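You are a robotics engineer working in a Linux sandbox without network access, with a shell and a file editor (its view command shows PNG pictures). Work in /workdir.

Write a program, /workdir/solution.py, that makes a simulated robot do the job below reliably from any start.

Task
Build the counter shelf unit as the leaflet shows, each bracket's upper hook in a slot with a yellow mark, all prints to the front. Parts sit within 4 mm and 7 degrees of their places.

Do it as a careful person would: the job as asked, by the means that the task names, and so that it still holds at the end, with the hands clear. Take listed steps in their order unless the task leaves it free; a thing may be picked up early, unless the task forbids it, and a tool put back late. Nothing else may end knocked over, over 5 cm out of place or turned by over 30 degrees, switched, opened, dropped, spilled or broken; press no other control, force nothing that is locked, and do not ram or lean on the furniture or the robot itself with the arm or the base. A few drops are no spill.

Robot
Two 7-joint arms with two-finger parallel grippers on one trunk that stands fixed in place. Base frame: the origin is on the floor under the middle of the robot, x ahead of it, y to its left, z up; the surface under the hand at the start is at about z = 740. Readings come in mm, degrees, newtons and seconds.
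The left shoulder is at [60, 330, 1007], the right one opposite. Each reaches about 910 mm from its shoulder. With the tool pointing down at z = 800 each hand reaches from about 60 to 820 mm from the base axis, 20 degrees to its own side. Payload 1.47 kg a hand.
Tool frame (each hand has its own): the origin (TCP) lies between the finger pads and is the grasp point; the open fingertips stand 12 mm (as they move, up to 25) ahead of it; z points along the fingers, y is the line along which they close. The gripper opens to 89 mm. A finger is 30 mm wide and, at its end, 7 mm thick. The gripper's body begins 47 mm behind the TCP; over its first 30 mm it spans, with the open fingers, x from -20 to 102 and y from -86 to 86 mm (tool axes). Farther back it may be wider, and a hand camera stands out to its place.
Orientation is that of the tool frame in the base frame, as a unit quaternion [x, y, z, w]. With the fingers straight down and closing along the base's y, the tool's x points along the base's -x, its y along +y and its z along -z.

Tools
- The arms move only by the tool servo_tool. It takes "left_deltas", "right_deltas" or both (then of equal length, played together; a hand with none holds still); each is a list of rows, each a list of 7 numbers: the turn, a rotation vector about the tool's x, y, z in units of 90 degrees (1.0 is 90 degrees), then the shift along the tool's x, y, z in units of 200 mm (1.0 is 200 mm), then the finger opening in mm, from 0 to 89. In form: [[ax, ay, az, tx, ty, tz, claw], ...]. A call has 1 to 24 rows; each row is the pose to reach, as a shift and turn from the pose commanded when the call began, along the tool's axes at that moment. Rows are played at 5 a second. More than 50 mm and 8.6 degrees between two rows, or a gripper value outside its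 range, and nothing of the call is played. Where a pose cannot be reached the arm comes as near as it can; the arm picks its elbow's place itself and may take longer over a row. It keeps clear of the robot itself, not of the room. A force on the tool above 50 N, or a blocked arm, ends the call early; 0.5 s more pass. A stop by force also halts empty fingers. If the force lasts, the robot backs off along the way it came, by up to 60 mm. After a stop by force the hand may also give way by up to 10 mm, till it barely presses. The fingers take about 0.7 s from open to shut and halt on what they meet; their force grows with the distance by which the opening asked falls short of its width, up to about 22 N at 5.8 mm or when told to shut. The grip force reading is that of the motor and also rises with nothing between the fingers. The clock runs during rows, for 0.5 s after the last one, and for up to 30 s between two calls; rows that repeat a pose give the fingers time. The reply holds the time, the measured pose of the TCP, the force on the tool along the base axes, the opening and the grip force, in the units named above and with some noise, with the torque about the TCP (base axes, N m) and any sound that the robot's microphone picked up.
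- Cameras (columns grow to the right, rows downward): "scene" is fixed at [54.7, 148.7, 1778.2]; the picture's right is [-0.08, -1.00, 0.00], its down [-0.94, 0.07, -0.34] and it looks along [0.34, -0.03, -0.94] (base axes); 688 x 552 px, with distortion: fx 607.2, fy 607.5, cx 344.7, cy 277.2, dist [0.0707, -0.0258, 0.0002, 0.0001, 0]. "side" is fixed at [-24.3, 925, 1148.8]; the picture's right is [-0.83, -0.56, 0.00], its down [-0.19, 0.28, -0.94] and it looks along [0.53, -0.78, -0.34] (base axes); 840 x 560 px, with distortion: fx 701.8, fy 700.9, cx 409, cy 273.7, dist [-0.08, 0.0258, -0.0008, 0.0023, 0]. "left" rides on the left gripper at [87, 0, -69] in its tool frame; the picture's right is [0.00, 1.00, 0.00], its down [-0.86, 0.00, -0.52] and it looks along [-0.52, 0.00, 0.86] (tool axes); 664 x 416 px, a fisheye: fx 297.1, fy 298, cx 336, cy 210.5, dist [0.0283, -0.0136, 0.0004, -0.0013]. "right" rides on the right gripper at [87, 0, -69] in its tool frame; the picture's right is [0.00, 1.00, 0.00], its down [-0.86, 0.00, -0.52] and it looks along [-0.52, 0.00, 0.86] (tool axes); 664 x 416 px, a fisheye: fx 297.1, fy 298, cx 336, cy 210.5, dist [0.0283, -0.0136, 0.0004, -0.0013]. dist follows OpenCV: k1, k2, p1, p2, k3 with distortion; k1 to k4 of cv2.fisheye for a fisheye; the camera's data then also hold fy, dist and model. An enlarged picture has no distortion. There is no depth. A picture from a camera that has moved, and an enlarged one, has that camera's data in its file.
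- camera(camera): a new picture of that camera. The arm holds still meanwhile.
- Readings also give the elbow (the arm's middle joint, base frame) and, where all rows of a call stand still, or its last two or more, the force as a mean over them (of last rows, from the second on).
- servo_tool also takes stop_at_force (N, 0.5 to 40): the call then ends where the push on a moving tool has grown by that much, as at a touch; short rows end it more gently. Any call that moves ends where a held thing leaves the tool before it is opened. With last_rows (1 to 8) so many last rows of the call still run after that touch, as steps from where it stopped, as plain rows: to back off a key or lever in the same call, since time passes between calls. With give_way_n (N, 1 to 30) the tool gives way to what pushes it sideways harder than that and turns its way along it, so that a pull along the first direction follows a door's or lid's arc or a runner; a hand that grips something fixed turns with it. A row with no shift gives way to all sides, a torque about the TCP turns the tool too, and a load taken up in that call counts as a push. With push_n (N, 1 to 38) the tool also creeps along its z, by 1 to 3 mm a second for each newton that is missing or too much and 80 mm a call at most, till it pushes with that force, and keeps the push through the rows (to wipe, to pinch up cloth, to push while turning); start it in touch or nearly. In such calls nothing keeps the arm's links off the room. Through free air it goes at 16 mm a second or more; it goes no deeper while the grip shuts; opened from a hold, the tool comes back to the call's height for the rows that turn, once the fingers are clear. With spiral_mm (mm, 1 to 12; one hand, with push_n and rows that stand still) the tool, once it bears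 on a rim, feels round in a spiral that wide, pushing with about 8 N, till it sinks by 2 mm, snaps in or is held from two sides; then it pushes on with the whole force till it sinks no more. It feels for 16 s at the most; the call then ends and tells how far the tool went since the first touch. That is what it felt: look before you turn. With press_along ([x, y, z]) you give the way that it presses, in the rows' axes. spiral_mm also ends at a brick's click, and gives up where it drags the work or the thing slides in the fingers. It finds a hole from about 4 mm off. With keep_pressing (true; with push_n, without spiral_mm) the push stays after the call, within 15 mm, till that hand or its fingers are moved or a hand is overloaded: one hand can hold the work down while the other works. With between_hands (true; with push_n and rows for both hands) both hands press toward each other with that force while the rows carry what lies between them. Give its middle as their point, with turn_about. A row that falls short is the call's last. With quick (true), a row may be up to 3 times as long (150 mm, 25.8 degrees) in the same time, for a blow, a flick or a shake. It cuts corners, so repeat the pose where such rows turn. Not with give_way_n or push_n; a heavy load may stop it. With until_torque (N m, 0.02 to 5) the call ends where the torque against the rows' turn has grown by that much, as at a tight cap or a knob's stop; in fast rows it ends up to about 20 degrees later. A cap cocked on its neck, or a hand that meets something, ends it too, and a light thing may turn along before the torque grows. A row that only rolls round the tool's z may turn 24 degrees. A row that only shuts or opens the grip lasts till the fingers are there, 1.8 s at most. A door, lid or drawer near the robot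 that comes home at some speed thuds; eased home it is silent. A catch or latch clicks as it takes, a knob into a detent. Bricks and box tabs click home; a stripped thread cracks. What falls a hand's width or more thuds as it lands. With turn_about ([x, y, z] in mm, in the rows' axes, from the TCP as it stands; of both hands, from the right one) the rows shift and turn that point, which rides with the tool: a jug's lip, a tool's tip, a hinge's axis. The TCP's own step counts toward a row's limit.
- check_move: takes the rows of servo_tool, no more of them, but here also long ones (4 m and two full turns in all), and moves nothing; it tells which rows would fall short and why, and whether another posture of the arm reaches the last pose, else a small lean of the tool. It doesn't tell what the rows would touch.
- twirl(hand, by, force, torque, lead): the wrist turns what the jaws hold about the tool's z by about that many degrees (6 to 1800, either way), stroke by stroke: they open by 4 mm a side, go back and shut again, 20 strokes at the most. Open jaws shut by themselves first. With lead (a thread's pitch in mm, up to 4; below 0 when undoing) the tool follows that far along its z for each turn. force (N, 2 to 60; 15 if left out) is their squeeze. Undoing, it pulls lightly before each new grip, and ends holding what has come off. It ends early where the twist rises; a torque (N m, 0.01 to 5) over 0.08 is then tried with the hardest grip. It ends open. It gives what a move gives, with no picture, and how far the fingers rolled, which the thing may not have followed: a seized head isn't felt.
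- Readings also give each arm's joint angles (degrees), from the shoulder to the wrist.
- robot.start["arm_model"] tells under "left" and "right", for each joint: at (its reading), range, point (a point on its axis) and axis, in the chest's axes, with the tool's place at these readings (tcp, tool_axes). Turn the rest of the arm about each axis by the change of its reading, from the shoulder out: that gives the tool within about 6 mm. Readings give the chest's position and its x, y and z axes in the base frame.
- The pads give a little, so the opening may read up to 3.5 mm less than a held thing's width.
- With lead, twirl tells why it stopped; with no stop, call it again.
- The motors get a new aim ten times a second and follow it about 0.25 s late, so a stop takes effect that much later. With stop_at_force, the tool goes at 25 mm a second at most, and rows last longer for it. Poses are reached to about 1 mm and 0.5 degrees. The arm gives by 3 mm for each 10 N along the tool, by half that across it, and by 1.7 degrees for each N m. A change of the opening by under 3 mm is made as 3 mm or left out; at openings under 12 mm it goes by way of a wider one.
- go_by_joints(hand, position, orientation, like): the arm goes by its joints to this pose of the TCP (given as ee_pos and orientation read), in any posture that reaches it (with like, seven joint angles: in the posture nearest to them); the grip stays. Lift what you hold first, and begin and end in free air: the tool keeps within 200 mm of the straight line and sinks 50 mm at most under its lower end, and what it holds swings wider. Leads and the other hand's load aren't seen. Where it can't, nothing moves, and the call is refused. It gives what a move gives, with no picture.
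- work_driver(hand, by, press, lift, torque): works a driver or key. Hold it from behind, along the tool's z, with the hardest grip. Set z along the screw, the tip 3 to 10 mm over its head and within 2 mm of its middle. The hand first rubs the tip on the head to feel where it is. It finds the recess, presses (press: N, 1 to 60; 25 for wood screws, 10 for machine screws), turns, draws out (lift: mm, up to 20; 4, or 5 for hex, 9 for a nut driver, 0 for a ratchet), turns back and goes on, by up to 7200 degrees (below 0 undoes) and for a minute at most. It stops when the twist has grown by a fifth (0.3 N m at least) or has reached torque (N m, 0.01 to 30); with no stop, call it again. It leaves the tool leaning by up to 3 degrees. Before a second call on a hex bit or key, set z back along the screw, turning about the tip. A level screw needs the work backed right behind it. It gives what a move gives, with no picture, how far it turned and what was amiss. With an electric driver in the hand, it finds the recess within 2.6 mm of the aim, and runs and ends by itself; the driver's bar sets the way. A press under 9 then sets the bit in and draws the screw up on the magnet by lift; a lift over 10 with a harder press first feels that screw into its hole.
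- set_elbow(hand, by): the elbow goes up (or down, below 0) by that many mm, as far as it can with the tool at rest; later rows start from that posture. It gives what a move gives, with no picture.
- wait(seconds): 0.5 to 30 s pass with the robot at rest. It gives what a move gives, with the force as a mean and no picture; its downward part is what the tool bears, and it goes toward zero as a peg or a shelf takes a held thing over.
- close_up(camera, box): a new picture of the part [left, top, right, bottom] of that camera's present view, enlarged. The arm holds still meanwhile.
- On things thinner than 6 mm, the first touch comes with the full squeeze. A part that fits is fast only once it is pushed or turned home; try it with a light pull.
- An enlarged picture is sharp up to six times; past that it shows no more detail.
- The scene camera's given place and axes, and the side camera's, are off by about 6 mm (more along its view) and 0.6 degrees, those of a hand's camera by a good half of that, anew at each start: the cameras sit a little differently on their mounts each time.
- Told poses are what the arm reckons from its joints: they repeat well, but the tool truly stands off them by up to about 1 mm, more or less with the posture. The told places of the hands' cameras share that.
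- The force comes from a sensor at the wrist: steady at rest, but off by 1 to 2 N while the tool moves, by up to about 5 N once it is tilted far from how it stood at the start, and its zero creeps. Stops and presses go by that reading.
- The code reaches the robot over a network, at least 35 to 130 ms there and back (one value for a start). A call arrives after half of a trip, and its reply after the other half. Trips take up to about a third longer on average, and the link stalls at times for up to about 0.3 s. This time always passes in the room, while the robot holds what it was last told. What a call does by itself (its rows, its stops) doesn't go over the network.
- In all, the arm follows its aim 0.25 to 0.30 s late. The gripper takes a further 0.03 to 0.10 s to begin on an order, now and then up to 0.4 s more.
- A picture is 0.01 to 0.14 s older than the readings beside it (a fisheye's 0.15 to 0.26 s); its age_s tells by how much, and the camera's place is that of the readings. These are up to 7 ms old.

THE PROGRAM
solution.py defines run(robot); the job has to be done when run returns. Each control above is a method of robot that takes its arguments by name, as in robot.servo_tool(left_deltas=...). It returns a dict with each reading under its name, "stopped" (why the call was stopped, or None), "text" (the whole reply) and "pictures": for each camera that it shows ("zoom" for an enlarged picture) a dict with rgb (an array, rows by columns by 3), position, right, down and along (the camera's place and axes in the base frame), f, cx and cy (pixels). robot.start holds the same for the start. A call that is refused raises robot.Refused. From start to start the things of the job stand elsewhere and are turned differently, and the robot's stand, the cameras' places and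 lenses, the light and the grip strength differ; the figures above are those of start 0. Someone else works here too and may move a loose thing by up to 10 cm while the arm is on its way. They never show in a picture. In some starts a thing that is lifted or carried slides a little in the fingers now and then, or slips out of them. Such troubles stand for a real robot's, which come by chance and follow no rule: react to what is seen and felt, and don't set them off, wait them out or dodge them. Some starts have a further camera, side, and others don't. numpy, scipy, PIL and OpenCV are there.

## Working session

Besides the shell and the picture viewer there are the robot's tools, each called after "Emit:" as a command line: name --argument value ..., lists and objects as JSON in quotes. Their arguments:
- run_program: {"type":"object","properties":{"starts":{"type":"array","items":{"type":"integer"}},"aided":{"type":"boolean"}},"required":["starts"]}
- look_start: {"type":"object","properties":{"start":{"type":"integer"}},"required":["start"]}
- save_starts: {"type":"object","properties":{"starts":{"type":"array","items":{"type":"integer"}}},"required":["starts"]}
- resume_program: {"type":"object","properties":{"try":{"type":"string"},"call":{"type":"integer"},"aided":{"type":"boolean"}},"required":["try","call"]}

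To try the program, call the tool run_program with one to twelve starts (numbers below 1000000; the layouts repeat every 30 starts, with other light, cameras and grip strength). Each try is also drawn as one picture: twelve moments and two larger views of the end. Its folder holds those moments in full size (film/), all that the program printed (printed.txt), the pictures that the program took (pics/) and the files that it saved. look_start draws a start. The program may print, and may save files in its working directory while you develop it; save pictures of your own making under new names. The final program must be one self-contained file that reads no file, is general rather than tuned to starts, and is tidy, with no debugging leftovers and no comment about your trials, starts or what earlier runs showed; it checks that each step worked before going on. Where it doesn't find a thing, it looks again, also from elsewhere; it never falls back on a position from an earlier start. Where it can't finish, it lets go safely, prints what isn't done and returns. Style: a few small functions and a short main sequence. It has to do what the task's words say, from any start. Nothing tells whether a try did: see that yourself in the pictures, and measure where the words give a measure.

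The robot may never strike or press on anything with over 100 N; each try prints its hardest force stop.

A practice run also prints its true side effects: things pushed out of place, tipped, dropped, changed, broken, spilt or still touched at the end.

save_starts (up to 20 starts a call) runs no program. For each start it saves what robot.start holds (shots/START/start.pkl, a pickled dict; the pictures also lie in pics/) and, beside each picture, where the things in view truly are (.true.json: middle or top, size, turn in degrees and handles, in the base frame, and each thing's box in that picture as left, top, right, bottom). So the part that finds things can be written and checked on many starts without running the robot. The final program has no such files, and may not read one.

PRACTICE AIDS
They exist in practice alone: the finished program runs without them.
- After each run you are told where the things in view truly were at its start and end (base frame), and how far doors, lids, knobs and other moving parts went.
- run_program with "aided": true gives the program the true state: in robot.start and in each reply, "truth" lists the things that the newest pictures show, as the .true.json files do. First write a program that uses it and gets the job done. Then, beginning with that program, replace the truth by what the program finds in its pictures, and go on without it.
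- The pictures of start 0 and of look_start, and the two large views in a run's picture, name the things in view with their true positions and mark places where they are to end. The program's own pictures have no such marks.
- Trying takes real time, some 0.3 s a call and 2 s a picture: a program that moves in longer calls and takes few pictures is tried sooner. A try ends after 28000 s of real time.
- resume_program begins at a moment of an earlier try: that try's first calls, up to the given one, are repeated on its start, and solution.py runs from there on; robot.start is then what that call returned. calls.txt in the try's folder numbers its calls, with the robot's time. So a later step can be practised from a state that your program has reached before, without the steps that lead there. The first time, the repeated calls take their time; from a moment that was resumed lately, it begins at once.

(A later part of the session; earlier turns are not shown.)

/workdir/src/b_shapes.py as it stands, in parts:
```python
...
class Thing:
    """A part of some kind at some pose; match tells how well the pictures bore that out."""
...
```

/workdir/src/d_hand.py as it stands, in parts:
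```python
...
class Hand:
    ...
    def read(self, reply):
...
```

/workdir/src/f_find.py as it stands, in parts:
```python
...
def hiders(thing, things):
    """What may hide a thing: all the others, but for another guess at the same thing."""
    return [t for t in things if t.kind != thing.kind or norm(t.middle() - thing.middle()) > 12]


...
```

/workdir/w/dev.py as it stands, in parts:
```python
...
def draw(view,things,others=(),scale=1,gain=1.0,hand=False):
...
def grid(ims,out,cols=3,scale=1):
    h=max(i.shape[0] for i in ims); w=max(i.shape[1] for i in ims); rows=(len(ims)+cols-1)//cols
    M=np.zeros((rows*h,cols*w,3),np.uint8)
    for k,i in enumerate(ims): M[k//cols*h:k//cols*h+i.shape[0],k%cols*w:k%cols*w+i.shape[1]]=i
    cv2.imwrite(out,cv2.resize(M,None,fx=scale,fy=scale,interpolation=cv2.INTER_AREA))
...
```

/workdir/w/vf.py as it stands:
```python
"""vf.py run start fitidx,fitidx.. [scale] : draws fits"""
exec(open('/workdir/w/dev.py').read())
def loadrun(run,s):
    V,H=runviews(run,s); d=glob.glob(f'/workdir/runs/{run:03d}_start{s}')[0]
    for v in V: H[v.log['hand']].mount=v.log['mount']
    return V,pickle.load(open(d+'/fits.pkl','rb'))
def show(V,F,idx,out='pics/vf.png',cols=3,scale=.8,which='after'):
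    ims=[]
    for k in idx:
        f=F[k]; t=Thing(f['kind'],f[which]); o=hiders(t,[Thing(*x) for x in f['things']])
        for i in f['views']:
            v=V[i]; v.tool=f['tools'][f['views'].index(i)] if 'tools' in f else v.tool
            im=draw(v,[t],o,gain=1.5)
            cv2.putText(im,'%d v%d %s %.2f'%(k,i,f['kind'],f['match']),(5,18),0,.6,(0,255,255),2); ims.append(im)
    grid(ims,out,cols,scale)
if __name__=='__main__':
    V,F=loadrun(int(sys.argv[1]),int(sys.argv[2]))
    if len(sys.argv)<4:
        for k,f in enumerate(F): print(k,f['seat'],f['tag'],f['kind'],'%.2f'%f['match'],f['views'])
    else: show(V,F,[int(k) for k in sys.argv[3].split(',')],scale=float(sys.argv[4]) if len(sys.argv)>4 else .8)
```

```bash
cd /workdir; cat w/vv.py; python3 w/vf.py 34 150 | head -30; cat w/tr.py; sed -n 80,100p runs/034_start150/calls.txt | cut -c1-200
```

```text
"""vv.py run:start:view,view ... : draws the (non-ref) fits that used these views, before (red) and after (green)"""
__name__='x'; exec(open('/workdir/w/vf.py').read()); ims=[]
for a in sys.argv[1:]:
    run,s,vs=a.split(':'); V,F=loadrun(int(run),int(s))
    for i in map(int,vs.split(',')):
        f=[f for f in F if i in f['views'] and f['tag']!='ref']; v=V[i]
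        if not f: ims.append(draw(v,[],gain=1.5)); continue
        f=f[-1]; v.tool=f['tools'][f['views'].index(i)]; t=Thing(f['kind'],f['after']); o=hiders(t,[Thing(*x) for x in f['things']])
        im=draw(v,[t],o,gain=1.5); b=Thing(f['kind'],f['before']); e=apply(b.pose,b.shape.edges).mean(1)
        if distance(b,t)>2:
            for u,w in v.project(e[v.sees(e,[b,*o])]): cv2.circle(im,(int(u*16),int(w*16)),10,(0,0,255),-1,cv2.LINE_AA,4)
        cv2.putText(im,'%s v%d %s %.2f'%(s,i,f['kind'],f['match']),(5,18),0,.6,(0,255,255),2); ims.append(im)
grid(ims,'pics/a.png',3,.9)
0 left upright  upright 0.66 [18, 19]
1 left upright  upright 0.75 [20, 21]
2 left upright  upright 0.68 [22]
3 left upright seated upright 0.21 [31, 26, 30, 32, 28]
4 left upright  upright 0.59 [33, 34, 35]
5 left upright  upright 0.57 [36, 37, 38]
6 left upright  upright 0.68 [39, 40]
7 left upright  upright 0.71 [41]
8 left upright shown upright 0.13 [42, 43]
9 left upright shown upright 0.15 [44, 45]
10 left upright shown upright 0.15 [46, 47]
11 left upright shown upright 0.16 [48, 49]
12 left upright shown upright 0.14 [50, 51]
13 left upright shown upright 0.15 [52, 53]
import pickle,sys,numpy as np
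np.set_printoptions(precision=1,suppress=True,linewidth=200)
run,s=int(sys.argv[1]),int(sys.argv[2]); V=pickle.load(open(f'/workdir/runs/{run:03d}_start{s}/views.pkl','rb'))
for k in map(int,sys.argv[3].split(',')):
    v=V[k]; print(k,v['tag'],v['call'],v['tool'][:3,3])
    for t in v['truth']:
        if any(w in t['name'] for w in sys.argv[4].split(',')): print('   ',{a:b for a,b in t.items() if a not in('box','boxes')})
80 185.7 s wait
81 185.8 s close_up
82 189.4 s servo_tool
83 190.4 s servo_tool
84 191.8 s servo_tool
85 195.0 s servo_tool
86 196.7 s servo_tool
87 197.5 s servo_tool
88 198.5 s servo_tool
89 202.2 s servo_tool
90 204.8 s servo_tool
91 205.8 s wait
92 205.9 s camera
93 208.5 s servo_tool
94 209.5 s wait
95 209.6 s camera
96 212.2 s servo_tool
97 213.3 s wait
98 213.4 s camera
99 215.4 s servo_tool
100 216.4 s wait
```

View /workdir/runs/034_start150/film.png

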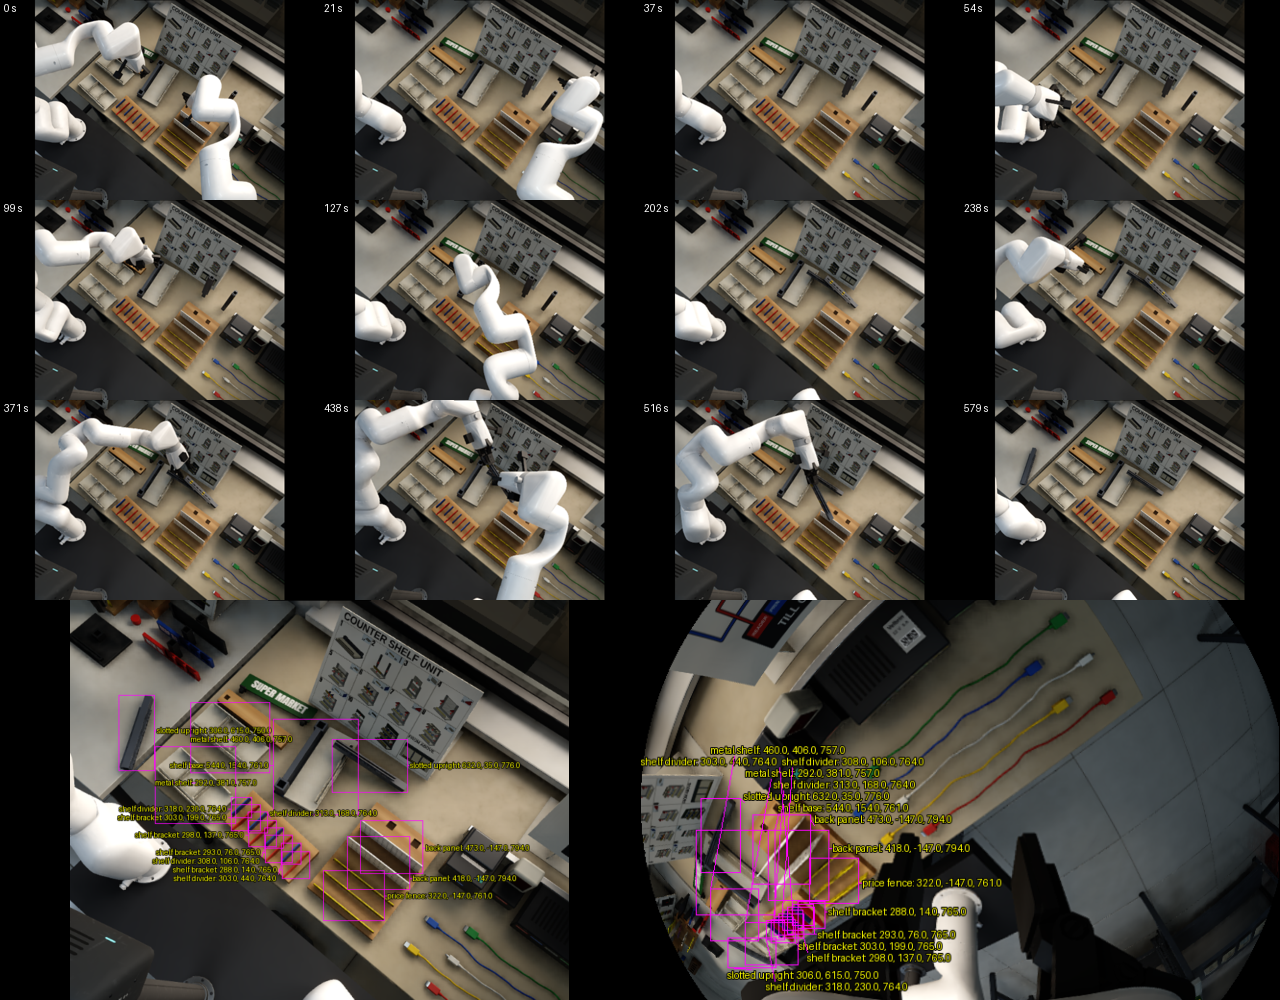

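```bash
cd /workdir; OMP_NUM_THREADS=1 python3 w/vv.py 34:150:33,39,41,42,43,44; python3 w/tr.py 34 150 33,41,42,44,46 upright
```

```text
33 left upright 124 [617.1  82.7 900.4]
    {'name': 'slotted upright', 'centre': [632.0, 35.0, 776.0], 'size': [34.0, 20.0, 232.0], 'yaw': 99.0, 'tilt': 77, 'foot_top_z': [733.0, 820.0]}
    {'name': 'slotted upright', 'centre': [641.0, -67.0, 779.0], 'size': [34.0, 20.0, 232.0], 'yaw': -2.0, 'tilt': 75, 'foot_top_z': [739.0, 819.0]}
41 left upright 164 [645.9  57.6 868.8]
    {'name': 'slotted upright', 'centre': [632.0, 35.0, 776.0], 'size': [34.0, 20.0, 232.0], 'yaw': 99.0, 'tilt': 77, 'foot_top_z': [733.0, 820.0]}
    {'name': 'slotted upright', 'centre': [641.0, -67.0, 779.0], 'size': [34.0, 20.0, 232.0], 'yaw': -2.0, 'tilt': 75, 'foot_top_z': [739.0, 819.0]}
42 left upright 174 [ 262.6 -140.7 1206.3]
    {'name': 'slotted upright', 'centre': [632.0, 35.0, 776.0], 'size': [34.0, 20.0, 232.0], 'yaw': 99.0, 'tilt': 77, 'foot_top_z': [733.0, 820.0]}
    {'name': 'slotted upright', 'centre': [353.0, -110.0, 1047.0], 'size': [34.0, 20.0, 232.0], 'yaw': -97.0, 'tilt': 48, 'foot_top_z': [957.0, 1138.0]}
44 left upright 189 [ 400.9  -20.6 1276.3]
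    {'name': 'slotted upright', 'centre': [632.0, 35.0, 776.0], 'size': [34.0, 20.0, 232.0], 'yaw': 99.0, 'tilt': 77, 'foot_top_z': [733.0, 820.0]}
    {'name': 'slotted upright', 'centre': [486.0, -4.0, 1114.0], 'size': [34.0, 20.0, 232.0], 'yaw': -94.0, 'tilt': 55, 'foot_top_z': [1034.0, 1194.0]}
46 left upright 205 [ 242.5  -19.6 1228.6]
    {'name': 'slotted upright', 'centre': [632.0, 35.0, 776.0], 'size': [34.0, 20.0, 232.0], 'yaw': 99.0, 'tilt': 77, 'foot_top_z': [733.0, 820.0]}
    {'name': 'slotted upright', 'centre': [353.0, -48.0, 1085.0], 'size': [34.0, 20.0, 232.0], 'yaw': -128.0, 'tilt': 60, 'foot_top_z': [1010.0, 1159.0]}
```

View /workdir/pics/a.png

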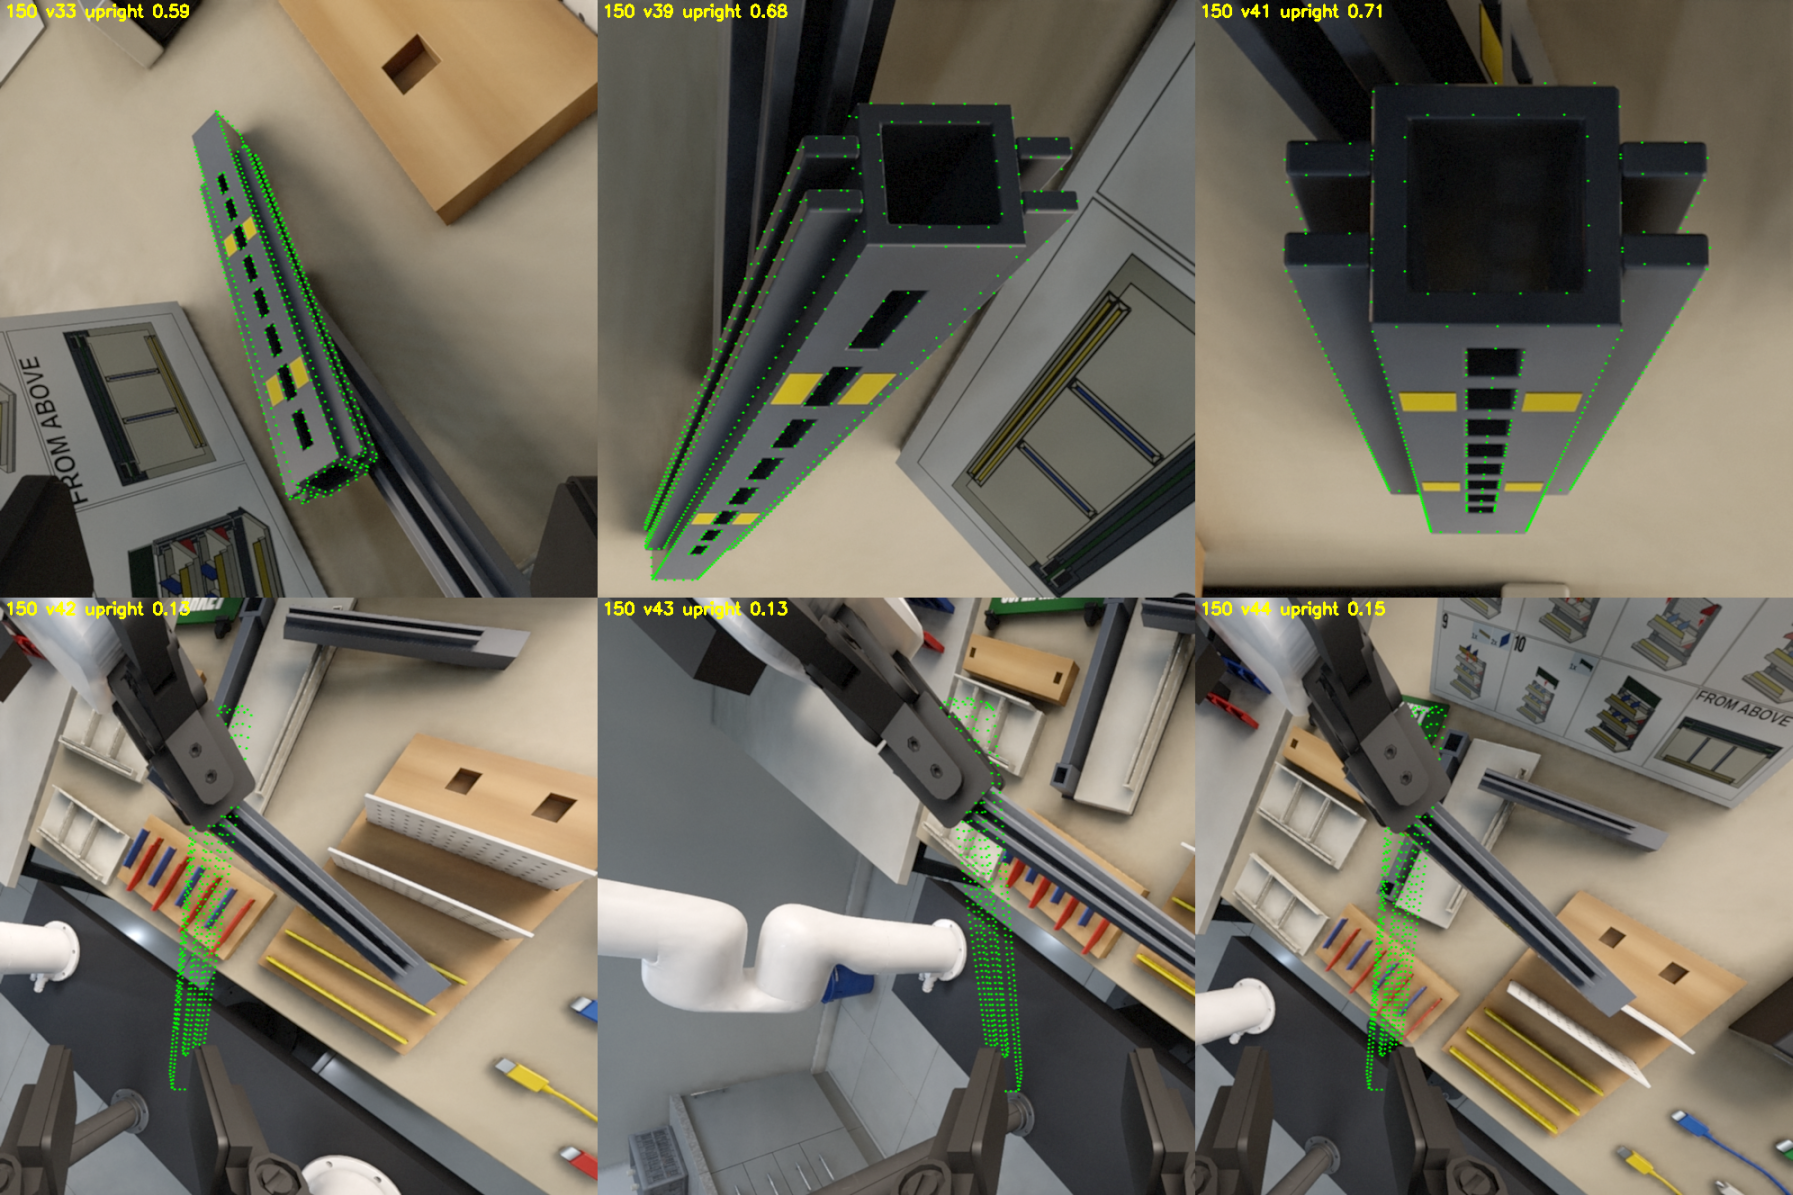

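```bash
cd /workdir; for d in runs/02[3-9]_* runs/03*_*; do f=$d/log.txt; [ -f $f ] || continue; n=$(grep -c "^== " $f); s=$(grep -B40 "left the tool" $f | grep -a "^== \|left the tool" | grep -B1 "left the tool" | grep "^== " | awk '{print $2,$3,$4}' | sed 's/ call//; s/ [0-9]*$//' | tr '\n' ';'); echo "$(basename $d) seats=$n slips=$(grep -c 'left the tool' $f) $s"; done
```

```text
023_start61 seats=13 slips=0 
023_start63 seats=4 slips=0 
023_start64 seats=5 slips=0 
023_start66 seats=2 slips=0 
023_start67 seats=4 slips=0 
023_start68 seats=14 slips=0 
023_start69 seats=4 slips=0 
023_start70 seats=18 slips=0 
023_start82 seats=18 slips=1 lower right divider;
023_start85 seats=5 slips=0 
024_start63 seats=1 slips=0 
025_start63 seats=4 slips=0 
026_start110 seats=18 slips=0 
027_start100 seats=5 slips=0 
027_start101 seats=1 slips=0 
027_start104 seats=18 slips=1 upper left divider;
027_start105 seats=18 slips=0 
027_start106 seats=11 slips=0 
027_start107 seats=3 slips=1 right upright;
027_start114 seats=1 slips=0 
027_start93 seats=3 slips=0 
027_start97 seats=18 slips=0 
027_start98 seats=5 slips=1 lower panel;
027_start99 seats=18 slips=0 
028_start0 seats=0 slips=0 
029_start0 seats=0 slips=0 
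030_start100 seats=0 slips=0 
030_start101 seats=0 slips=0 
030_start106 seats=18 slips=0 
030_start107 seats=0 slips=0 
030_start120 seats=0 slips=0 
030_start133 seats=0 slips=0 
030_start138 seats=0 slips=0 
030_start141 seats=18 slips=0 
030_start143 seats=0 slips=0 
030_start93 seats=0 slips=0 
030_start98 seats=0 slips=0 
031_start100 seats=13 slips=1 lower left bracket;
031_start101 seats=14 slips=0 
031_start107 seats=8 slips=0 
031_start120 seats=8 slips=0 
031_start133 seats=18 slips=0 
031_start138 seats=14 slips=0 
031_start142 seats=4 slips=0 
031_start143 seats=13 slips=2 bottom fence;upper right bracket;
031_start145 seats=18 slips=0 
031_start93 seats=18 slips=0 
031_start98 seats=6 slips=1 lower left bracket;
032_start142 seats=0 slips=0 
033_start150 seats=18 slips=2 lower shelf;upper right bracket;
033_start156 seats=18 slips=0 
033_start163 seats=18 slips=0 
033_start168 seats=18 slips=2 upper left bracket;upper shelf;
033_start172 seats=18 slips=2 lower right bracket;upper right bracket;
033_start173 seats=18 slips=1 upper shelf;
033_start175 seats=18 slips=2 lower left bracket;upper left bracket;
033_start176 seats=18 slips=0 
033_start177 seats=15 slips=2 bottom fence;upper right bracket;
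033_start178 seats=4 slips=0 
033_start179 seats=18 slips=0 
034_start150 seats=1 slips=2 left upright;
034_start175 seats=18 slips=0 
034_start178 seats=18 slips=0 
034_start181 seats=18 slips=0 
034_start182 seats=13 slips=0 
034_start184 seats=18 slips=0 
034_start187 seats=18 slips=2 bottom fence;upper shelf;
034_start190 seats=13 slips=0 
034_start194 seats=5 slips=0 
034_start197 seats=5 slips=0 
034_start200 seats=18 slips=1 upper left divider;
```

```bash
cd /workdir; grep -n -A3 "^ plan" runs/034_*/log.txt | grep "plan" | awk '{ if ($NF+0 > 0) print }' | cut -c1-170 | head -40
```

```text
runs/034_start178/log.txt:30: plan left 39.8 [  0.    18.94 127.8   90.73 -90.73  52.38] 62 8.029746973073289
runs/034_start178/log.txt:372: plan left 44.6 [-13.33   0.    71.47 180.     0.     0.  ] 29 10.988074805258185
runs/034_start178/log.txt:375: plan left 44.6 [ 13.33  -0.    71.47   0.   180.     0.  ] 29 10.988074805258185
runs/034_start181/log.txt:316: plan left 5.0 [-11.     0.    51.49 180.     0.     0.  ] 23 5.9166556643697925
runs/034_start182/log.txt:119: plan left 17.0 [ 13.36   0.   108.49 180.     0.     0.  ] 27 9.899494936611664
runs/034_start182/log.txt:187: plan right 31.2 [ -15.12    0.    -53.29    0.      0.   -180.  ] 27 9.899494936611664
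runs/034_start182/log.txt:192: plan right 31.2 [-15.12  -0.   -53.29  -0.    -0.     0.  ] 27 9.899494936611664
runs/034_start182/log.txt:197: plan left 33.4 [ -15.12    0.    -53.29    0.      0.   -180.  ] 27 9.899494936611664
runs/034_start182/log.txt:202: plan left 33.7 [-15.12  -0.   -53.29  -0.    -0.     0.  ] 27 9.899494936611664
runs/034_start187/log.txt:610: plan left 11.4 [-75.38  -0.     1.93  -0.    20.     0.  ] 28 9.899494936611664
runs/034_start190/log.txt:234: plan right 27.6 [ 85.52   0.    44.63 166.3    0.   -68.88] 23 5.9166556643697925
runs/034_start200/log.txt:145: plan left 11.5 [-92.99   0.    72.75 127.28  -0.   127.28] 35 18.384776310850235
runs/034_start200/log.txt:759: plan left 4.8 [ 13.5    0.    41.49 180.     0.     0.  ] 23 5.9166556643697925
runs/034_start200/log.txt:978: plan left 6.3 [ 11.    -0.    51.49   0.   180.     0.  ] 27 9.899494936611664
```

```bash
cd /workdir; sed -n 55,85p runs/034_start182/log.txt | cut -c1-200; sed -n 168,215p runs/034_start182/log.txt | cut -c1-200; cat w/st.py
```

```text
 plan left 30.4 [  2.22   0.    43.7  179.83   0.    -7.85] 16 0.0
  fit  fence 0.77 [ 0.69  0.16 -0.02 -0.04  0.09  0.03] v [52, 53]
  fit  fence 0.86 [ 0.08  0.01 -0.02 -0.06 -0.    0.04] v [54]
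  gripped 2.9 [-0.1  0.2 -0.4] [ 0.44 -0.    0.62  0.    0.16 -0.  ]
  DROP fence ('carry', 7) [413. 168. 937.]
bottom fence: the fence was made to fall
   gone panel 0.614504479332977 10.902496479153502
   stray panel 0.21 0.61 [415. -45. 807.] [414. -46. 795.]
   stray panel 0.20 0.46 [416. -39. 813.] [418. -44. 810.]
   stray panel 0.20 0.44 [417. -45. 834.] [416. -45. 811.]
   stray panel 0.19 0.47 [416. -51. 822.] [416. -43. 818.]
   stray panel 0.18 0.45 [417. -46. 836.] [417. -50. 833.]
   stray panel 0.18 0.45 [416. -47. 813.] [416. -45. 809.]
   stray panel 0.17 0.62 [417. -54. 805.] [414. -45. 795.]
   stray panel 0.16 0.62 [428. -46. 792.] [414. -46. 796.]
   stray fence 0.70 0.76 [389. 118. 758.] [389. 116. 754.]
   stray fence 0.67 0.76 [391. 117. 752.] [389. 116. 754.]
   stray fence 0.66 0.75 [389. 121. 766.] [389. 116. 754.]
   stray fence 0.64 0.76 [386. 110. 768.] [389. 116. 754.]
   stray fence 0.64 0.76 [387. 110. 760.] [389. 116. 754.]
   stray fence 0.59 0.76 [391. 118. 760.] [389. 116. 754.]
   stray fence 0.59 0.76 [392. 118. 762.] [389. 116. 754.]
   stray fence 0.58 0.76 [386. 125. 748.] [389. 116. 754.]
  fit seated fence 0.48 [-0.24  0.06 -7.38 -0.27 -0.42 -0.07] v [63, 62, 58, 64, 60]
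[('pla', 0.6, 406, -47, 749), ('sma', 0.56, 319, 222, 752), ('hol', 0.59, 565, 498, 749), ('she', 0.52, 428, 490, 756), ('she', 0.47, 296, 487, 756), ('pan', 0.61, 464, -44, 795), ('fen', 0.59, 355, -
  inspect fence [(0.7, -0.27), (0.7, 0.0), (0.7, 0.0), (0.7, 0.18)]
  fit  fence 0.70 [ 0.  0. -0.  0. -0. -0.] v [65, 66, 67]
 plan right 30.4 [  4.43   0.    44.7  179.32   0.   -15.69] 16 0.0
  inspect fence [(0.75, -0.3), (0.75, 0.22)]
  fit  fence 0.76 [ 0.1  -0.    0.02 -0.    0.01 -0.  ] v [68, 69]
 plan left 30.4 [  2.22   0.    43.7  179.83   0.    -7.85] 16 0.0
 plan left 35.2 [-62.22  -0.     6.7    0.   175.     0.  ] 16 0.0
  fit  bracket 0.75 [-0.4   0.42 -0.15 -0.08 -0.24 -0.08] v [124, 125]
  fit  bracket 0.76 [ 0.1  -0.23  0.06  0.45  0.09  0.11] v [126]
  gripped 2.9 [-0.1 -0.1 -0.5] [ 0.17  0.    0.32  0.   -0.03 -0.  ]
  DROP bracket ('lift', 9) [276. 116. 834.]
lower left bracket: the bracket was made to fall
  unwind left [-76.6, -5.2, 31.8, 87.6, 3.1, 91.5, -4.9] [ 15.  -7. -52.  87.  -6.  92.   2.]
   stray bracket 0.74 0.63 [284.  90. 757.] [284.  89. 755.]
   stray bracket 0.71 0.63 [284.  79. 750.] [284.  89. 755.]
   stray bracket 0.69 0.62 [284.  89. 762.] [284.  89. 755.]
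   stray bracket 0.67 0.62 [284.  93. 750.] [284.  89. 754.]
   stray bracket 0.67 0.63 [283.  77. 754.] [284.  89. 755.]
   stray bracket 0.65 0.62 [283.  78. 758.] [284.  89. 755.]
   stray bracket 0.64 0.59 [284.  77. 754.] [284.  93. 745.]
   stray bracket 0.63 0.62 [279.  89. 766.] [284.  89. 755.]
  fit seated bracket 0.16 [ 0.46  0.81  4.25  1.7  -0.32 -0.94] v [135, 132, 134, 133, 130]
[('pla', 0.6, 406, -47, 749), ('sma', 0.56, 319, 222, 752), ('hol', 0.59, 565, 498, 749), ('she', 0.52, 428, 490, 756), ('she', 0.47, 296, 487, 756), ('fen', 0.59, 355, -48, 760), ('div', 0.58, 329, 3
  inspect bracket [(0.74, 0.0), (0.37, 0.0), (0.49, 0.0), (0.29, 0.0)]
  fit  bracket 0.74 [ 0.    0.   -0.   -0.01  0.    0.  ] v [137, 138, 139]
 plan right 31.2 [ -15.12    0.    -53.29    0.      0.   -180.  ] 27 9.899494936611664
  fit  bracket 0.74 [0.48 0.01 0.25 0.52 0.27 0.12] v [140, 141]
  fit  bracket 0.75 [-0.05 -0.13 -0.13  0.04  0.04 -0.01] v [142]
   [697] stop: stopped in row 3 (right hand): the force on the tool changed by as much as was a
lower left bracket: the fingers did not get round the bracket
 plan right 31.2 [-15.12  -0.   -53.29  -0.    -0.     0.  ] 27 9.899494936611664
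  fit  bracket 0.74 [-0.25  0.97  0.64 -1.75 -1.01  0.17] v [143, 144]
  fit  bracket 0.69 [ 0.09  0.12  0.21 -0.17  0.07 -0.04] v [145]
   [722] stop: stopped in row 4 (right hand): the force on the tool changed by as much as was a
lower left bracket: the fingers did not get round the bracket
 plan left 33.4 [ -15.12    0.    -53.29    0.      0.   -180.  ] 27 9.899494936611664
  fit  bracket 0.74 [-0.43  1.15  0.72 -0.7   0.1   0.5 ] v [146, 147]
  fit  bracket 0.74 [-0.2  -0.26  0.03  0.22  0.12  0.05] v [148]
   [747] stop: stopped in row 7 (left hand): the force on the tool changed by as much as was as
lower left bracket: the fingers did not get round the bracket
 plan left 33.7 [-15.12  -0.   -53.29  -0.    -0.     0.  ] 27 9.899494936611664
  fit  bracket 0.74 [ 0.32  0.06  1.03 -1.04 -0.73  0.01] v [149, 150]
  fit  bracket 0.71 [ 0.17  0.14  0.25 -0.15 -0.02 -0.04] v [151]
   [771] stop: stopped in row 7 (left hand): the force on the tool changed by as much as was as
lower left bracket: the fingers did not get round the bracket
 plan left 36.8 [-62.22  -0.     6.7    0.   175.     0.  ] 16 0.0
  inspect bracket [(0.74, 0.0), (0.35, 0.0)]
  fit  bracket 0.74 [-0.01 -0.01  0.07 -0.08 -0.04 -0.01] v [152, 153]
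 plan left 36.7 [-62.22  -0.     6.7    0.   175.     0.  ] 16 0.0
  fit  bracket 0.76 [-0.33 -0.16 -0.35 -0.12 -0.34  0.02] v [154, 155]
  fit  bracket 0.75 [ 0.16  0.23  0.11  0.11  0.11 -0.02] v [156]
  gripped 2.9 [ 0.1 -0.1 -0.4] [ 0.61  0.    0.24  0.   -0.32 -0.  ]
  fit  upright 0.71 [ 0.   -0.23  0.24  0.15 -0.02  0.2 ] v [157, 158]
  fit ref upright 0.63 [-0.24  1.21  0.56  0.01 -0.   -0.  ] v [159]
__name__='x'
exec(open('/workdir/w/vf.py').read())
class Rb: pass
def state(run,s,name):
    r=Rb(); r.start=pickle.load(open(f'/workdir/shots/{s%30}/start.pkl','rb')); b=Bench(r)
    d=pickle.load(open(f'/workdir/runs/{run:03d}_start{s}/state_{name}.pkl','rb'))
    def mk(L):
        out=[]
        for k,p,i,m in L:
            t=Thing(k,p); t.inspected,t.marks,t.match=i,m,.6; out.append(t)
        return out
    b.loose,b.built,b.fixed,b.area=mk(d['loose']),mk(d['built']),mk(d['fixed']),d['area']
    for h,(m,c) in zip(b.hands,d['hands']): h.mount,h.claw=m,c
    b.floor=TABLE; it=leaflet(b)
    for t in b.built[1:]+[None]:
        seat=next(it); seat.part=t
    return b,seat
def atfit(run,s,k,name):
    """bench as at the k-th fit; returns bench, seat, fitted thing"""
    b,seat=state(run,s,name); f=pickle.load(open(f'/workdir/runs/{run:03d}_start{s}/fits.pkl','rb'))[k]; b.floor=TABLE
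    t=Thing(f['kind'],f['after']); n=len(b.built)+1
    b.loose=[Thing(*x) for x in f['things'][:-n]]+[t]
    for x in b.things(): x.match=.6
    return b,seat,t
```

```bash
cd /workdir; cat w/vf.py; cat w/rec.py; cat w/res.py
```

```text
"""vf.py run start fitidx,fitidx.. [scale] : draws fits"""
exec(open('/workdir/w/dev.py').read())
def loadrun(run,s):
    V,H=runviews(run,s); d=glob.glob(f'/workdir/runs/{run:03d}_start{s}')[0]
    for v in V: H[v.log['hand']].mount=v.log['mount']
    return V,pickle.load(open(d+'/fits.pkl','rb'))
def show(V,F,idx,out='pics/vf.png',cols=3,scale=.8,which='after'):
    ims=[]
    for k in idx:
        f=F[k]; t=Thing(f['kind'],f[which]); o=hiders(t,[Thing(*x) for x in f['things']])
        for i in f['views']:
            v=V[i]; v.tool=f['tools'][f['views'].index(i)] if 'tools' in f else v.tool
            im=draw(v,[t],o,gain=1.5)
            cv2.putText(im,'%d v%d %s %.2f'%(k,i,f['kind'],f['match']),(5,18),0,.6,(0,255,255),2); ims.append(im)
    grid(ims,out,cols,scale)
if __name__=='__main__':
    V,F=loadrun(int(sys.argv[1]),int(sys.argv[2]))
    if len(sys.argv)<4:
        for k,f in enumerate(F): print(k,f['seat'],f['tag'],f['kind'],'%.2f'%f['match'],f['views'])
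    else: show(V,F,[int(k) for k in sys.argv[3].split(',')],scale=float(sys.argv[4]) if len(sys.argv)>4 else .8)

# ---- dev recorder
import pickle as _pk, time as _tm, builtins as _bi, traceback as _tb
def print(*a,**k):
    with open('log.txt','a') as f: _bi.print(*a,**k,file=f)
np.set_printoptions(precision=2,suppress=True,linewidth=200)
_LOG=[]; _TRUTH=[None]; _TAG=['']; _FITS=[]; _B=[None]
_look0=Hand.look
def _look(self,at=None):
    v=_look0(self,at); v.index=len(_LOG)
    _LOG.append(dict(pic={k:x for k,x in v.picture.items() if k!='rgb'},hand=self.name,tool=v.tool,opening=self.opening,blocks=list(v.blocks),mload=(self.mate.load.kind,self.mate.pose@self.mate.load.pose) if self.mate.load else None,mount=self.mount.copy(),joints=self.joints,tag=_TAG[0],truth=_TRUTH[0],load=(self.load.kind,self.load.pose) if self.load else None,call=SPY.n))
    _pk.dump(_LOG,open('views.pkl','wb')); return v
Hand.look=_look
def note(thing,found,views,tag=''):
    print('  fit',tag,thing.kind,'%.2f'%found.match,vector(inv(thing.pose)@found.pose),'v',[v.index for v in views])
    _FITS.append(dict(kind=thing.kind,before=thing.pose,after=found.pose,match=found.match,views=[v.index for v in views],tools=[v.tool for v in views],tag=tag,seat=_TAG[0],things=[(t.kind,t.pose) for t in _B[0].things() if t is not thing]))
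    _pk.dump(_FITS,open('fits.pkl','wb'))
def begin(bench): _B[0]=bench; _TAG[0]='survey'
def mark(bench,seat):
    _TAG[0]=seat.name
    if seat.name=='left upright': print([(t.kind[:3],round(t.match,2)) for t in bench.things()],[h.mount for h in bench.hands])
    print('==',seat.name,'call',SPY.n,'t',SPY.time,'cpu %.0f'%_tm.process_time())
    st=lambda L:[(t.kind,t.pose,t.inspected,t.marks) for t in L]
    _pk.dump(dict(call=SPY.n,start=dict(arm_model=SPY.start['arm_model'],pictures={h.name:{k:x for k,x in h.lens.items() if k!='rgb'} for h in bench.hands}),loose=st(bench.loose),built=st(bench.built),fixed=st(bench.fixed),area=bench.area,hands=[(h.mount,h.claw) for h in bench.hands]),open('state_%s.pkl'%seat.name.replace(' ','_'),'wb'))
class _Spy:
    def __init__(s,r): s.r=r; s.start=r.start; s.Refused=r.Refused; s.n=0; s.time=0
    def __getattr__(s,k):
        f=getattr(s.r,k)
        def g(**kw):
            r=f(**kw); s.n+=1; s.kw=kw; s.time=r.get('time',s.time); s.last=r
            if r.get('truth'): _TRUTH[0]=r['truth']
            if r.get('stopped'): print('   [%d] stop: %s'%(s.n,r['stopped'][:80]))
            return r
        return g
_run0=run
def run(robot):
    global SPY
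    SPY=_Spy(robot); t=_tm.time(); c=_tm.process_time()
    _pk.dump(robot.start.get('truth'),open('truth.pkl','wb'))
    try: _run0(SPY)
    except Exception as e: print(_tb.format_exc()[-900:]); _bi.print('EXC',_TAG[0],repr(e)[:150])
    finally: print('calls',SPY.n,'sim',SPY.time,'real %.0f cpu %.0f'%(_tm.time()-t,_tm.process_time()-c))
cv2.setNumThreads(1)
try:
    import ctypes as _ct
        _d=_ct.CDLL(_l)
        for _n in ('openblas_set_num_threads','scipy_openblas_set_num_threads64_','scipy_openblas_set_num_threads','openblas_set_num_threads64_'):
            if hasattr(_d,_n): getattr(_d,_n)(1)
except Exception: pass
"""res.py RUN START seat_name [xN] : dev build that resumes at the mark of that seat"""
import sys,pickle,glob,base64,zlib,numpy as np,subprocess
run,s,name=int(sys.argv[1]),int(sys.argv[2]),sys.argv[3]; D=f'/workdir/runs/{run:03d}_start{s}'
d=pickle.load(open(f'{D}/state_{name}.pkl','rb'))
if 'start' not in d:
    st=pickle.load(open(f'/workdir/shots/{s%30}/start.pkl','rb')); V=pickle.load(open(D+'/views.pkl','rb'))
    d['start']=dict(arm_model=st['arm_model'],pictures={h:next(v['pic'] for v in V if v['hand']==h) for h in('left','right')})
def plain(x):
    if isinstance(x,np.ndarray): return ('A',x.tolist())
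    if isinstance(x,np.generic): return x.item()
    if isinstance(x,dict): return {k:plain(v) for k,v in x.items()}
    if isinstance(x,(list,tuple)): return [plain(v) for v in x]
    return x
src=''.join(open(f).read() for f in sorted(glob.glob('/workdir/src/*.py')))
src+=f'''
_STATE={plain(d)!r}
def _un(x):
    if isinstance(x,tuple): return np.array(x[1])
    if isinstance(x,dict): return {{k:_un(v) for k,v in x.items()}}
    if isinstance(x,list): return [_un(v) for v in x]
    return x
def restore(robot):
    d=_un(_STATE); st=dict(robot.start); st.update(d['start']); robot.n=d['call']
    for p in st['pictures'].values(): p['rgb']=np.zeros((416,664,3),np.uint8)
    st['stopped']=None; robot.start=st; b=Bench(robot)
    def mk(L):
        out=[]
        for k,p,i,m in L:
            t=Thing(k,p); t.inspected,t.marks,t.match=i,m,.6; out.append(t)
        return out
    b.loose,b.built,b.fixed,b.area=mk(d['loose']),mk(d['built']),mk(d['fixed']),d['area']
    for h,(m,c) in zip(b.hands,d['hands']): h.mount,h.claw=m,c
    b.floor=TABLE; begin(b); it=leaflet(b)
    import pickle,glob
    L=pickle.load(open({D!r}+'/views.pkl','rb'))[:10]; files=[f for f in sorted(glob.glob({D!r}+'/pics/*.png'),key=lambda f:int(f.split('/')[-1].split('_')[0])) if '/000_' not in f]
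    d0=pickle.load(open({D!r}+'/state_left_upright.pkl','rb'))
    b.outset=[View(dict(l['pic'],rgb=cv2.imread(f)[:,:,::-1].copy()),b.hands[l['hand']=='right'],l['tool'],l['blocks']) for l,f in zip(L,files)],mk(d0['loose']+d0['built']+d0['fixed'])
    for t in b.built[1:]+[None]:
        seat=next(it); seat.part=t
    return b,seat,it
UNTIL={sys.argv[5].replace('_',' ') if len(sys.argv)>5 else None!r}
def run(robot):
    bench,seat,rest=restore(robot)
    for seat in itertools.chain([seat],rest):
        if seat.name==UNTIL: break
        mark(bench,seat); fill(bench,seat)
    else:
        for hand in bench.hands: bench.park(hand)
'''
if len(sys.argv)>4 and sys.argv[4]!='-': src+=open(f'/workdir/w/{sys.argv[4]}.py').read()
open('/workdir/solution.py','w').write(src+open('/workdir/w/rec.py').read()); compile(open('/workdir/solution.py').read(),'s','exec')
print('resume',D.split('/')[-1],'call',d['call'])
```

```bash
cd /workdir; for s in 184 187 190 194 197 200; do echo "#### $s"; grep -n "DROP\|^[a-z ]*: \|^ plan\|  inspect\|fit  \(fence\|divider\|panel\) 0" runs/034_start$s/log.txt | awk '/DROP (divider|fence|panel)/{c=7} c>0{print; c--}' | cut -c1-150; done
```

```text
#### 184
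50:  DROP fence ('lift', 8) [ 309. -177.  827.]
51:bottom fence: the fence was made to fall
62:  inspect fence [(0.74, -0.3), (0.74, 0.09)]
63:  fit  fence 0.74 [ 0.  0.  0.  0.  0. -0.] v [57, 58, 59]
64: plan left 30.1 [  0.     0.    42.49 180.     0.     0.  ] 16 0.0
65:  fit  fence 0.82 [ 0.69 -0.94 -0.22  0.11  0.02 -0.25] v [60, 61]
66:  fit  fence 0.89 [-0.03  0.13 -0.02 -0.27 -0.    0.12] v [62]
252:  DROP divider ('carry', 4) [375. 116. 991.]
253:lower right divider: the divider was made to fall
261:  inspect divider [(0.68, 0.0)]
262:  fit  divider 0.68 [ 0.   -0.    0.   -0.    0.   -0.01] v [185, 186, 187]
263: plan right 30.3 [  0.     0.    46.49 180.     0.     0.  ] 16 0.0
264:  fit  divider 0.75 [ 0.39  1.67  0.44 -0.15  0.   -0.78] v [188, 189]
265:  fit  divider 0.71 [ 0.05 -0.11 -0.05  0.02 -0.    0.05] v [190]
#### 187
249:  DROP fence ('carry', 4) [394. -51. 947.]
250:lower fence: the fence was made to fall
261:  inspect fence [(0.64, 0.14), (0.64, 0.0), (0.64, 0.0), (0.64, -0.3)]
262:  fit  fence 0.64 [-0. -0. -0.  0.  0. -0.] v [165, 166, 167]
263: plan left 4.9 [ 37.5  -22.52  15.   -90.    -0.    -0.  ] 42 0.0
264:  fit  fence 0.71 [ 0.9  -0.07  0.15 -0.42 -0.01  0.26] v [168, 169]
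265:  fit  fence 0.80 [ 0.71  0.04  0.3   0.07 -0.    0.28] v [170]
#### 190
56:  DROP fence ('carry', 8) [448.  50. 935.]
57:bottom fence: the fence was made to fall
68:  inspect fence [(0.72, -0.27), (0.72, 0.0), (0.72, 0.0), (0.72, 0.05)]
69:  fit  fence 0.72 [-0. -0.  0. -0.  0.  0.] v [59, 60, 61]
70: plan left 30.1 [ -0.    -0.    42.49   0.   180.     0.  ] 16 0.0
73:  inspect fence [(0.73, -0.24), (0.73, 0.11)]
74:  fit  fence 0.74 [-0.02  0.01 -0.01  0.03 -0.01  0.  ] v [62, 63]
257:  DROP divider ('carry', 4) [420. 130. 989.]
258:lower left divider: the divider was made to fall
265: plan right 30.2 [ -0.    -0.    46.49   0.   180.     0.  ] 16 0.0
268:  fit  divider 0.67 [-0.18 -1.31  0.07  1.47  0.01 -0.13] v [177, 178]
269:  fit  divider 0.72 [ 0.03  0.09  0.02 -0.07  0.01 -0.02] v [179]
289: plan right 30.4 [ -0.    -0.    46.49   0.   180.     0.  ] 16 0.0
294:  fit  divider 0.74 [-1.33 -2.57  0.56  0.56 -0.   -0.17] v [187, 188]
#### 194
118:  DROP panel ('carry', 3) [ 514. -184. 1098.]
119:upper panel: the panel was made to fall
130:  inspect panel [(0.65, 0.0)]
131:  fit  panel 0.65 [ 0.  0. -0. -0. -0. -0.] v [100, 101, 102]
132:upper panel: no panel is within reach
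134:  inspect panel [(0.72, 0.0)]
135:  fit  panel 0.72 [-0. -0.  0. -0.  0. -0.] v [113, 114, 115]
#### 197
52:  DROP fence ('carry', 2) [ 331. -105.  935.]
53:bottom fence: the fence was made to fall
64: plan left 30.2 [ -0.    -0.    42.49   0.   180.     0.  ] 16 0.0
65:  inspect fence [(0.74, -0.3), (0.74, 0.2)]
66:  fit  fence 0.75 [ 0.02  0.13  0.01  0.25 -0.   -0.  ] v [57, 58]
67: plan left 30.2 [  0.     0.    42.49 180.     0.     0.  ] 16 0.0
68:  fit  fence 0.81 [-0.04  0.51 -0.39  0.    0.06 -0.17] v [59, 60]
87:  DROP panel ('carry', 1) [ 455. -154. 1029.]
88:lower panel: the panel was made to fall
99:  inspect panel [(0.64, 0.0)]
100:  fit  panel 0.64 [-0. -0.  0.  0.  0. -0.] v [82, 83, 84]
101: plan right 34.3 [ -40.38   -0.     88.48   -0.   -145.     -0.  ] 23 0.0
102:  fit  panel 0.66 [-0.82 -3.06 -0.15 -5.45 -0.09 -0.22] v [85, 86]
103:  fit  panel 0.68 [-0.    0.01 -0.01  0.07  0.    0.13] v [87]
#### 200
72:  DROP panel ('carry', 6) [ 430.  -77. 1096.]
73:lower panel: the panel was made to fall
143:  inspect panel [(0.77, 0.0)]
144:  fit  panel 0.76 [ 0.01 -0.01 -0.   -0.   -0.   -0.01] v [87, 88, 89]
145: plan left 11.5 [-92.99   0.    72.75 127.28  -0.   127.28] 35 18.384776310850235
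146:  fit  panel 0.79 [-0.06 -0.5   0.14 -0.19  0.2  -0.1 ] v [90, 91]
147:  fit  panel 0.80 [ 0.19  0.29 -0.05  0.21 -0.1   0.05] v [92]
767:  DROP fence ('carry', 5) [400.  88. 926.]
768:lower fence: the fence was made to fall
779:  inspect fence [(0.72, 0.0), (0.72, 0.0), (0.72, 0.0), (0.72, 0.0)]
780:  fit  fence 0.73 [0.02 0.   0.   0.   0.   0.  ] v [254, 255, 256]
781:  inspect fence [(0.72, 0.0), (0.72, -0.07), (0.72, -0.06), (0.72, 0.0)]
782:  fit  fence 0.72 [-0.  0.  0.  0.  0. -0.] v [257, 258, 259]
783: plan right 6.4 [82.5  16.52 15.   90.   -0.    0.  ] 42 0.0
826:  DROP divider ('carry', 1) [337. 231. 942.]
827:lower left divider: the divider was made to fall
833:  inspect divider [(0.77, 0.0)]
834:  fit  divider 0.77 [ 0. -0. -0. -0. -0.  0.] v [294, 295, 296]
835: plan right 30.4 [ -0.    -0.    46.49   0.   180.     0.  ] 16 0.0
836:  fit  divider 0.70 [ 0.41  2.8   0.96 -0.04  0.04 -2.7 ] v [297, 298]
837:  fit  divider 0.76 [-0.14 -0.01 -0.13  0.09 -0.03 -0.08] v [299]
982:  DROP divider ('carry', 1) [340. 207. 935.]
983:upper left divider: the divider was made to fall
993:  inspect divider [(0.75, 0.0)]
994:  fit  divider 0.75 [-0.  0. -0.  0.  0. -0.] v [460, 461, 462]
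995: plan right 6.4 [-21.   -15.37  20.    -0.   127.28 127.28] 52 0.0
996:  fit  divider 0.76 [ 0.53 -0.73  0.45 -0.85 -0.04 -0.15] v [463, 464]
997:  fit  divider 0.77 [-0.1   0.24 -0.15  0.   -0.11  0.1 ] v [465]
```

```bash
cd /workdir; cat > w/lv.py <<'E'
"""lv.py run:start:view ... : montage of single views with their last fit"""
import sys
__name__='x'; exec(open('/workdir/w/vf.py').read()); ims=[]; C={}
for a in sys.argv[1:]:
    run,s,vs=a.split(':')
    V,F=C.get((run,s)) or loadrun(int(run),int(s)); C={(run,s):(V,F)}
    for i in map(int,vs.split(',')):
        f=[f for f in F if i in f['views'] and f['tag']!='ref']; v=V[i]
        if f:
            f=f[-1]; v.tool=f['tools'][f['views'].index(i)]; t=Thing(f['kind'],f['after'])
            im=draw(v,[t],hiders(t,[Thing(*x) for x in f['things']]),gain=1.5)
        else: im=draw(v,[],gain=1.5)
        cv2.putText(im,'%s v%d'%(s,i),(5,30),0,1,(0,255,255),2); ims.append(im)
grid(ims,'pics/a.png',4,.6)
E
OMP_NUM_THREADS=1 python3 w/lv.py 34:182:65,137 34:184:185 34:187:165,170 34:190:59 34:194:100 34:197:82 34:200:87,254,294,460
```

```text
(no output)
```

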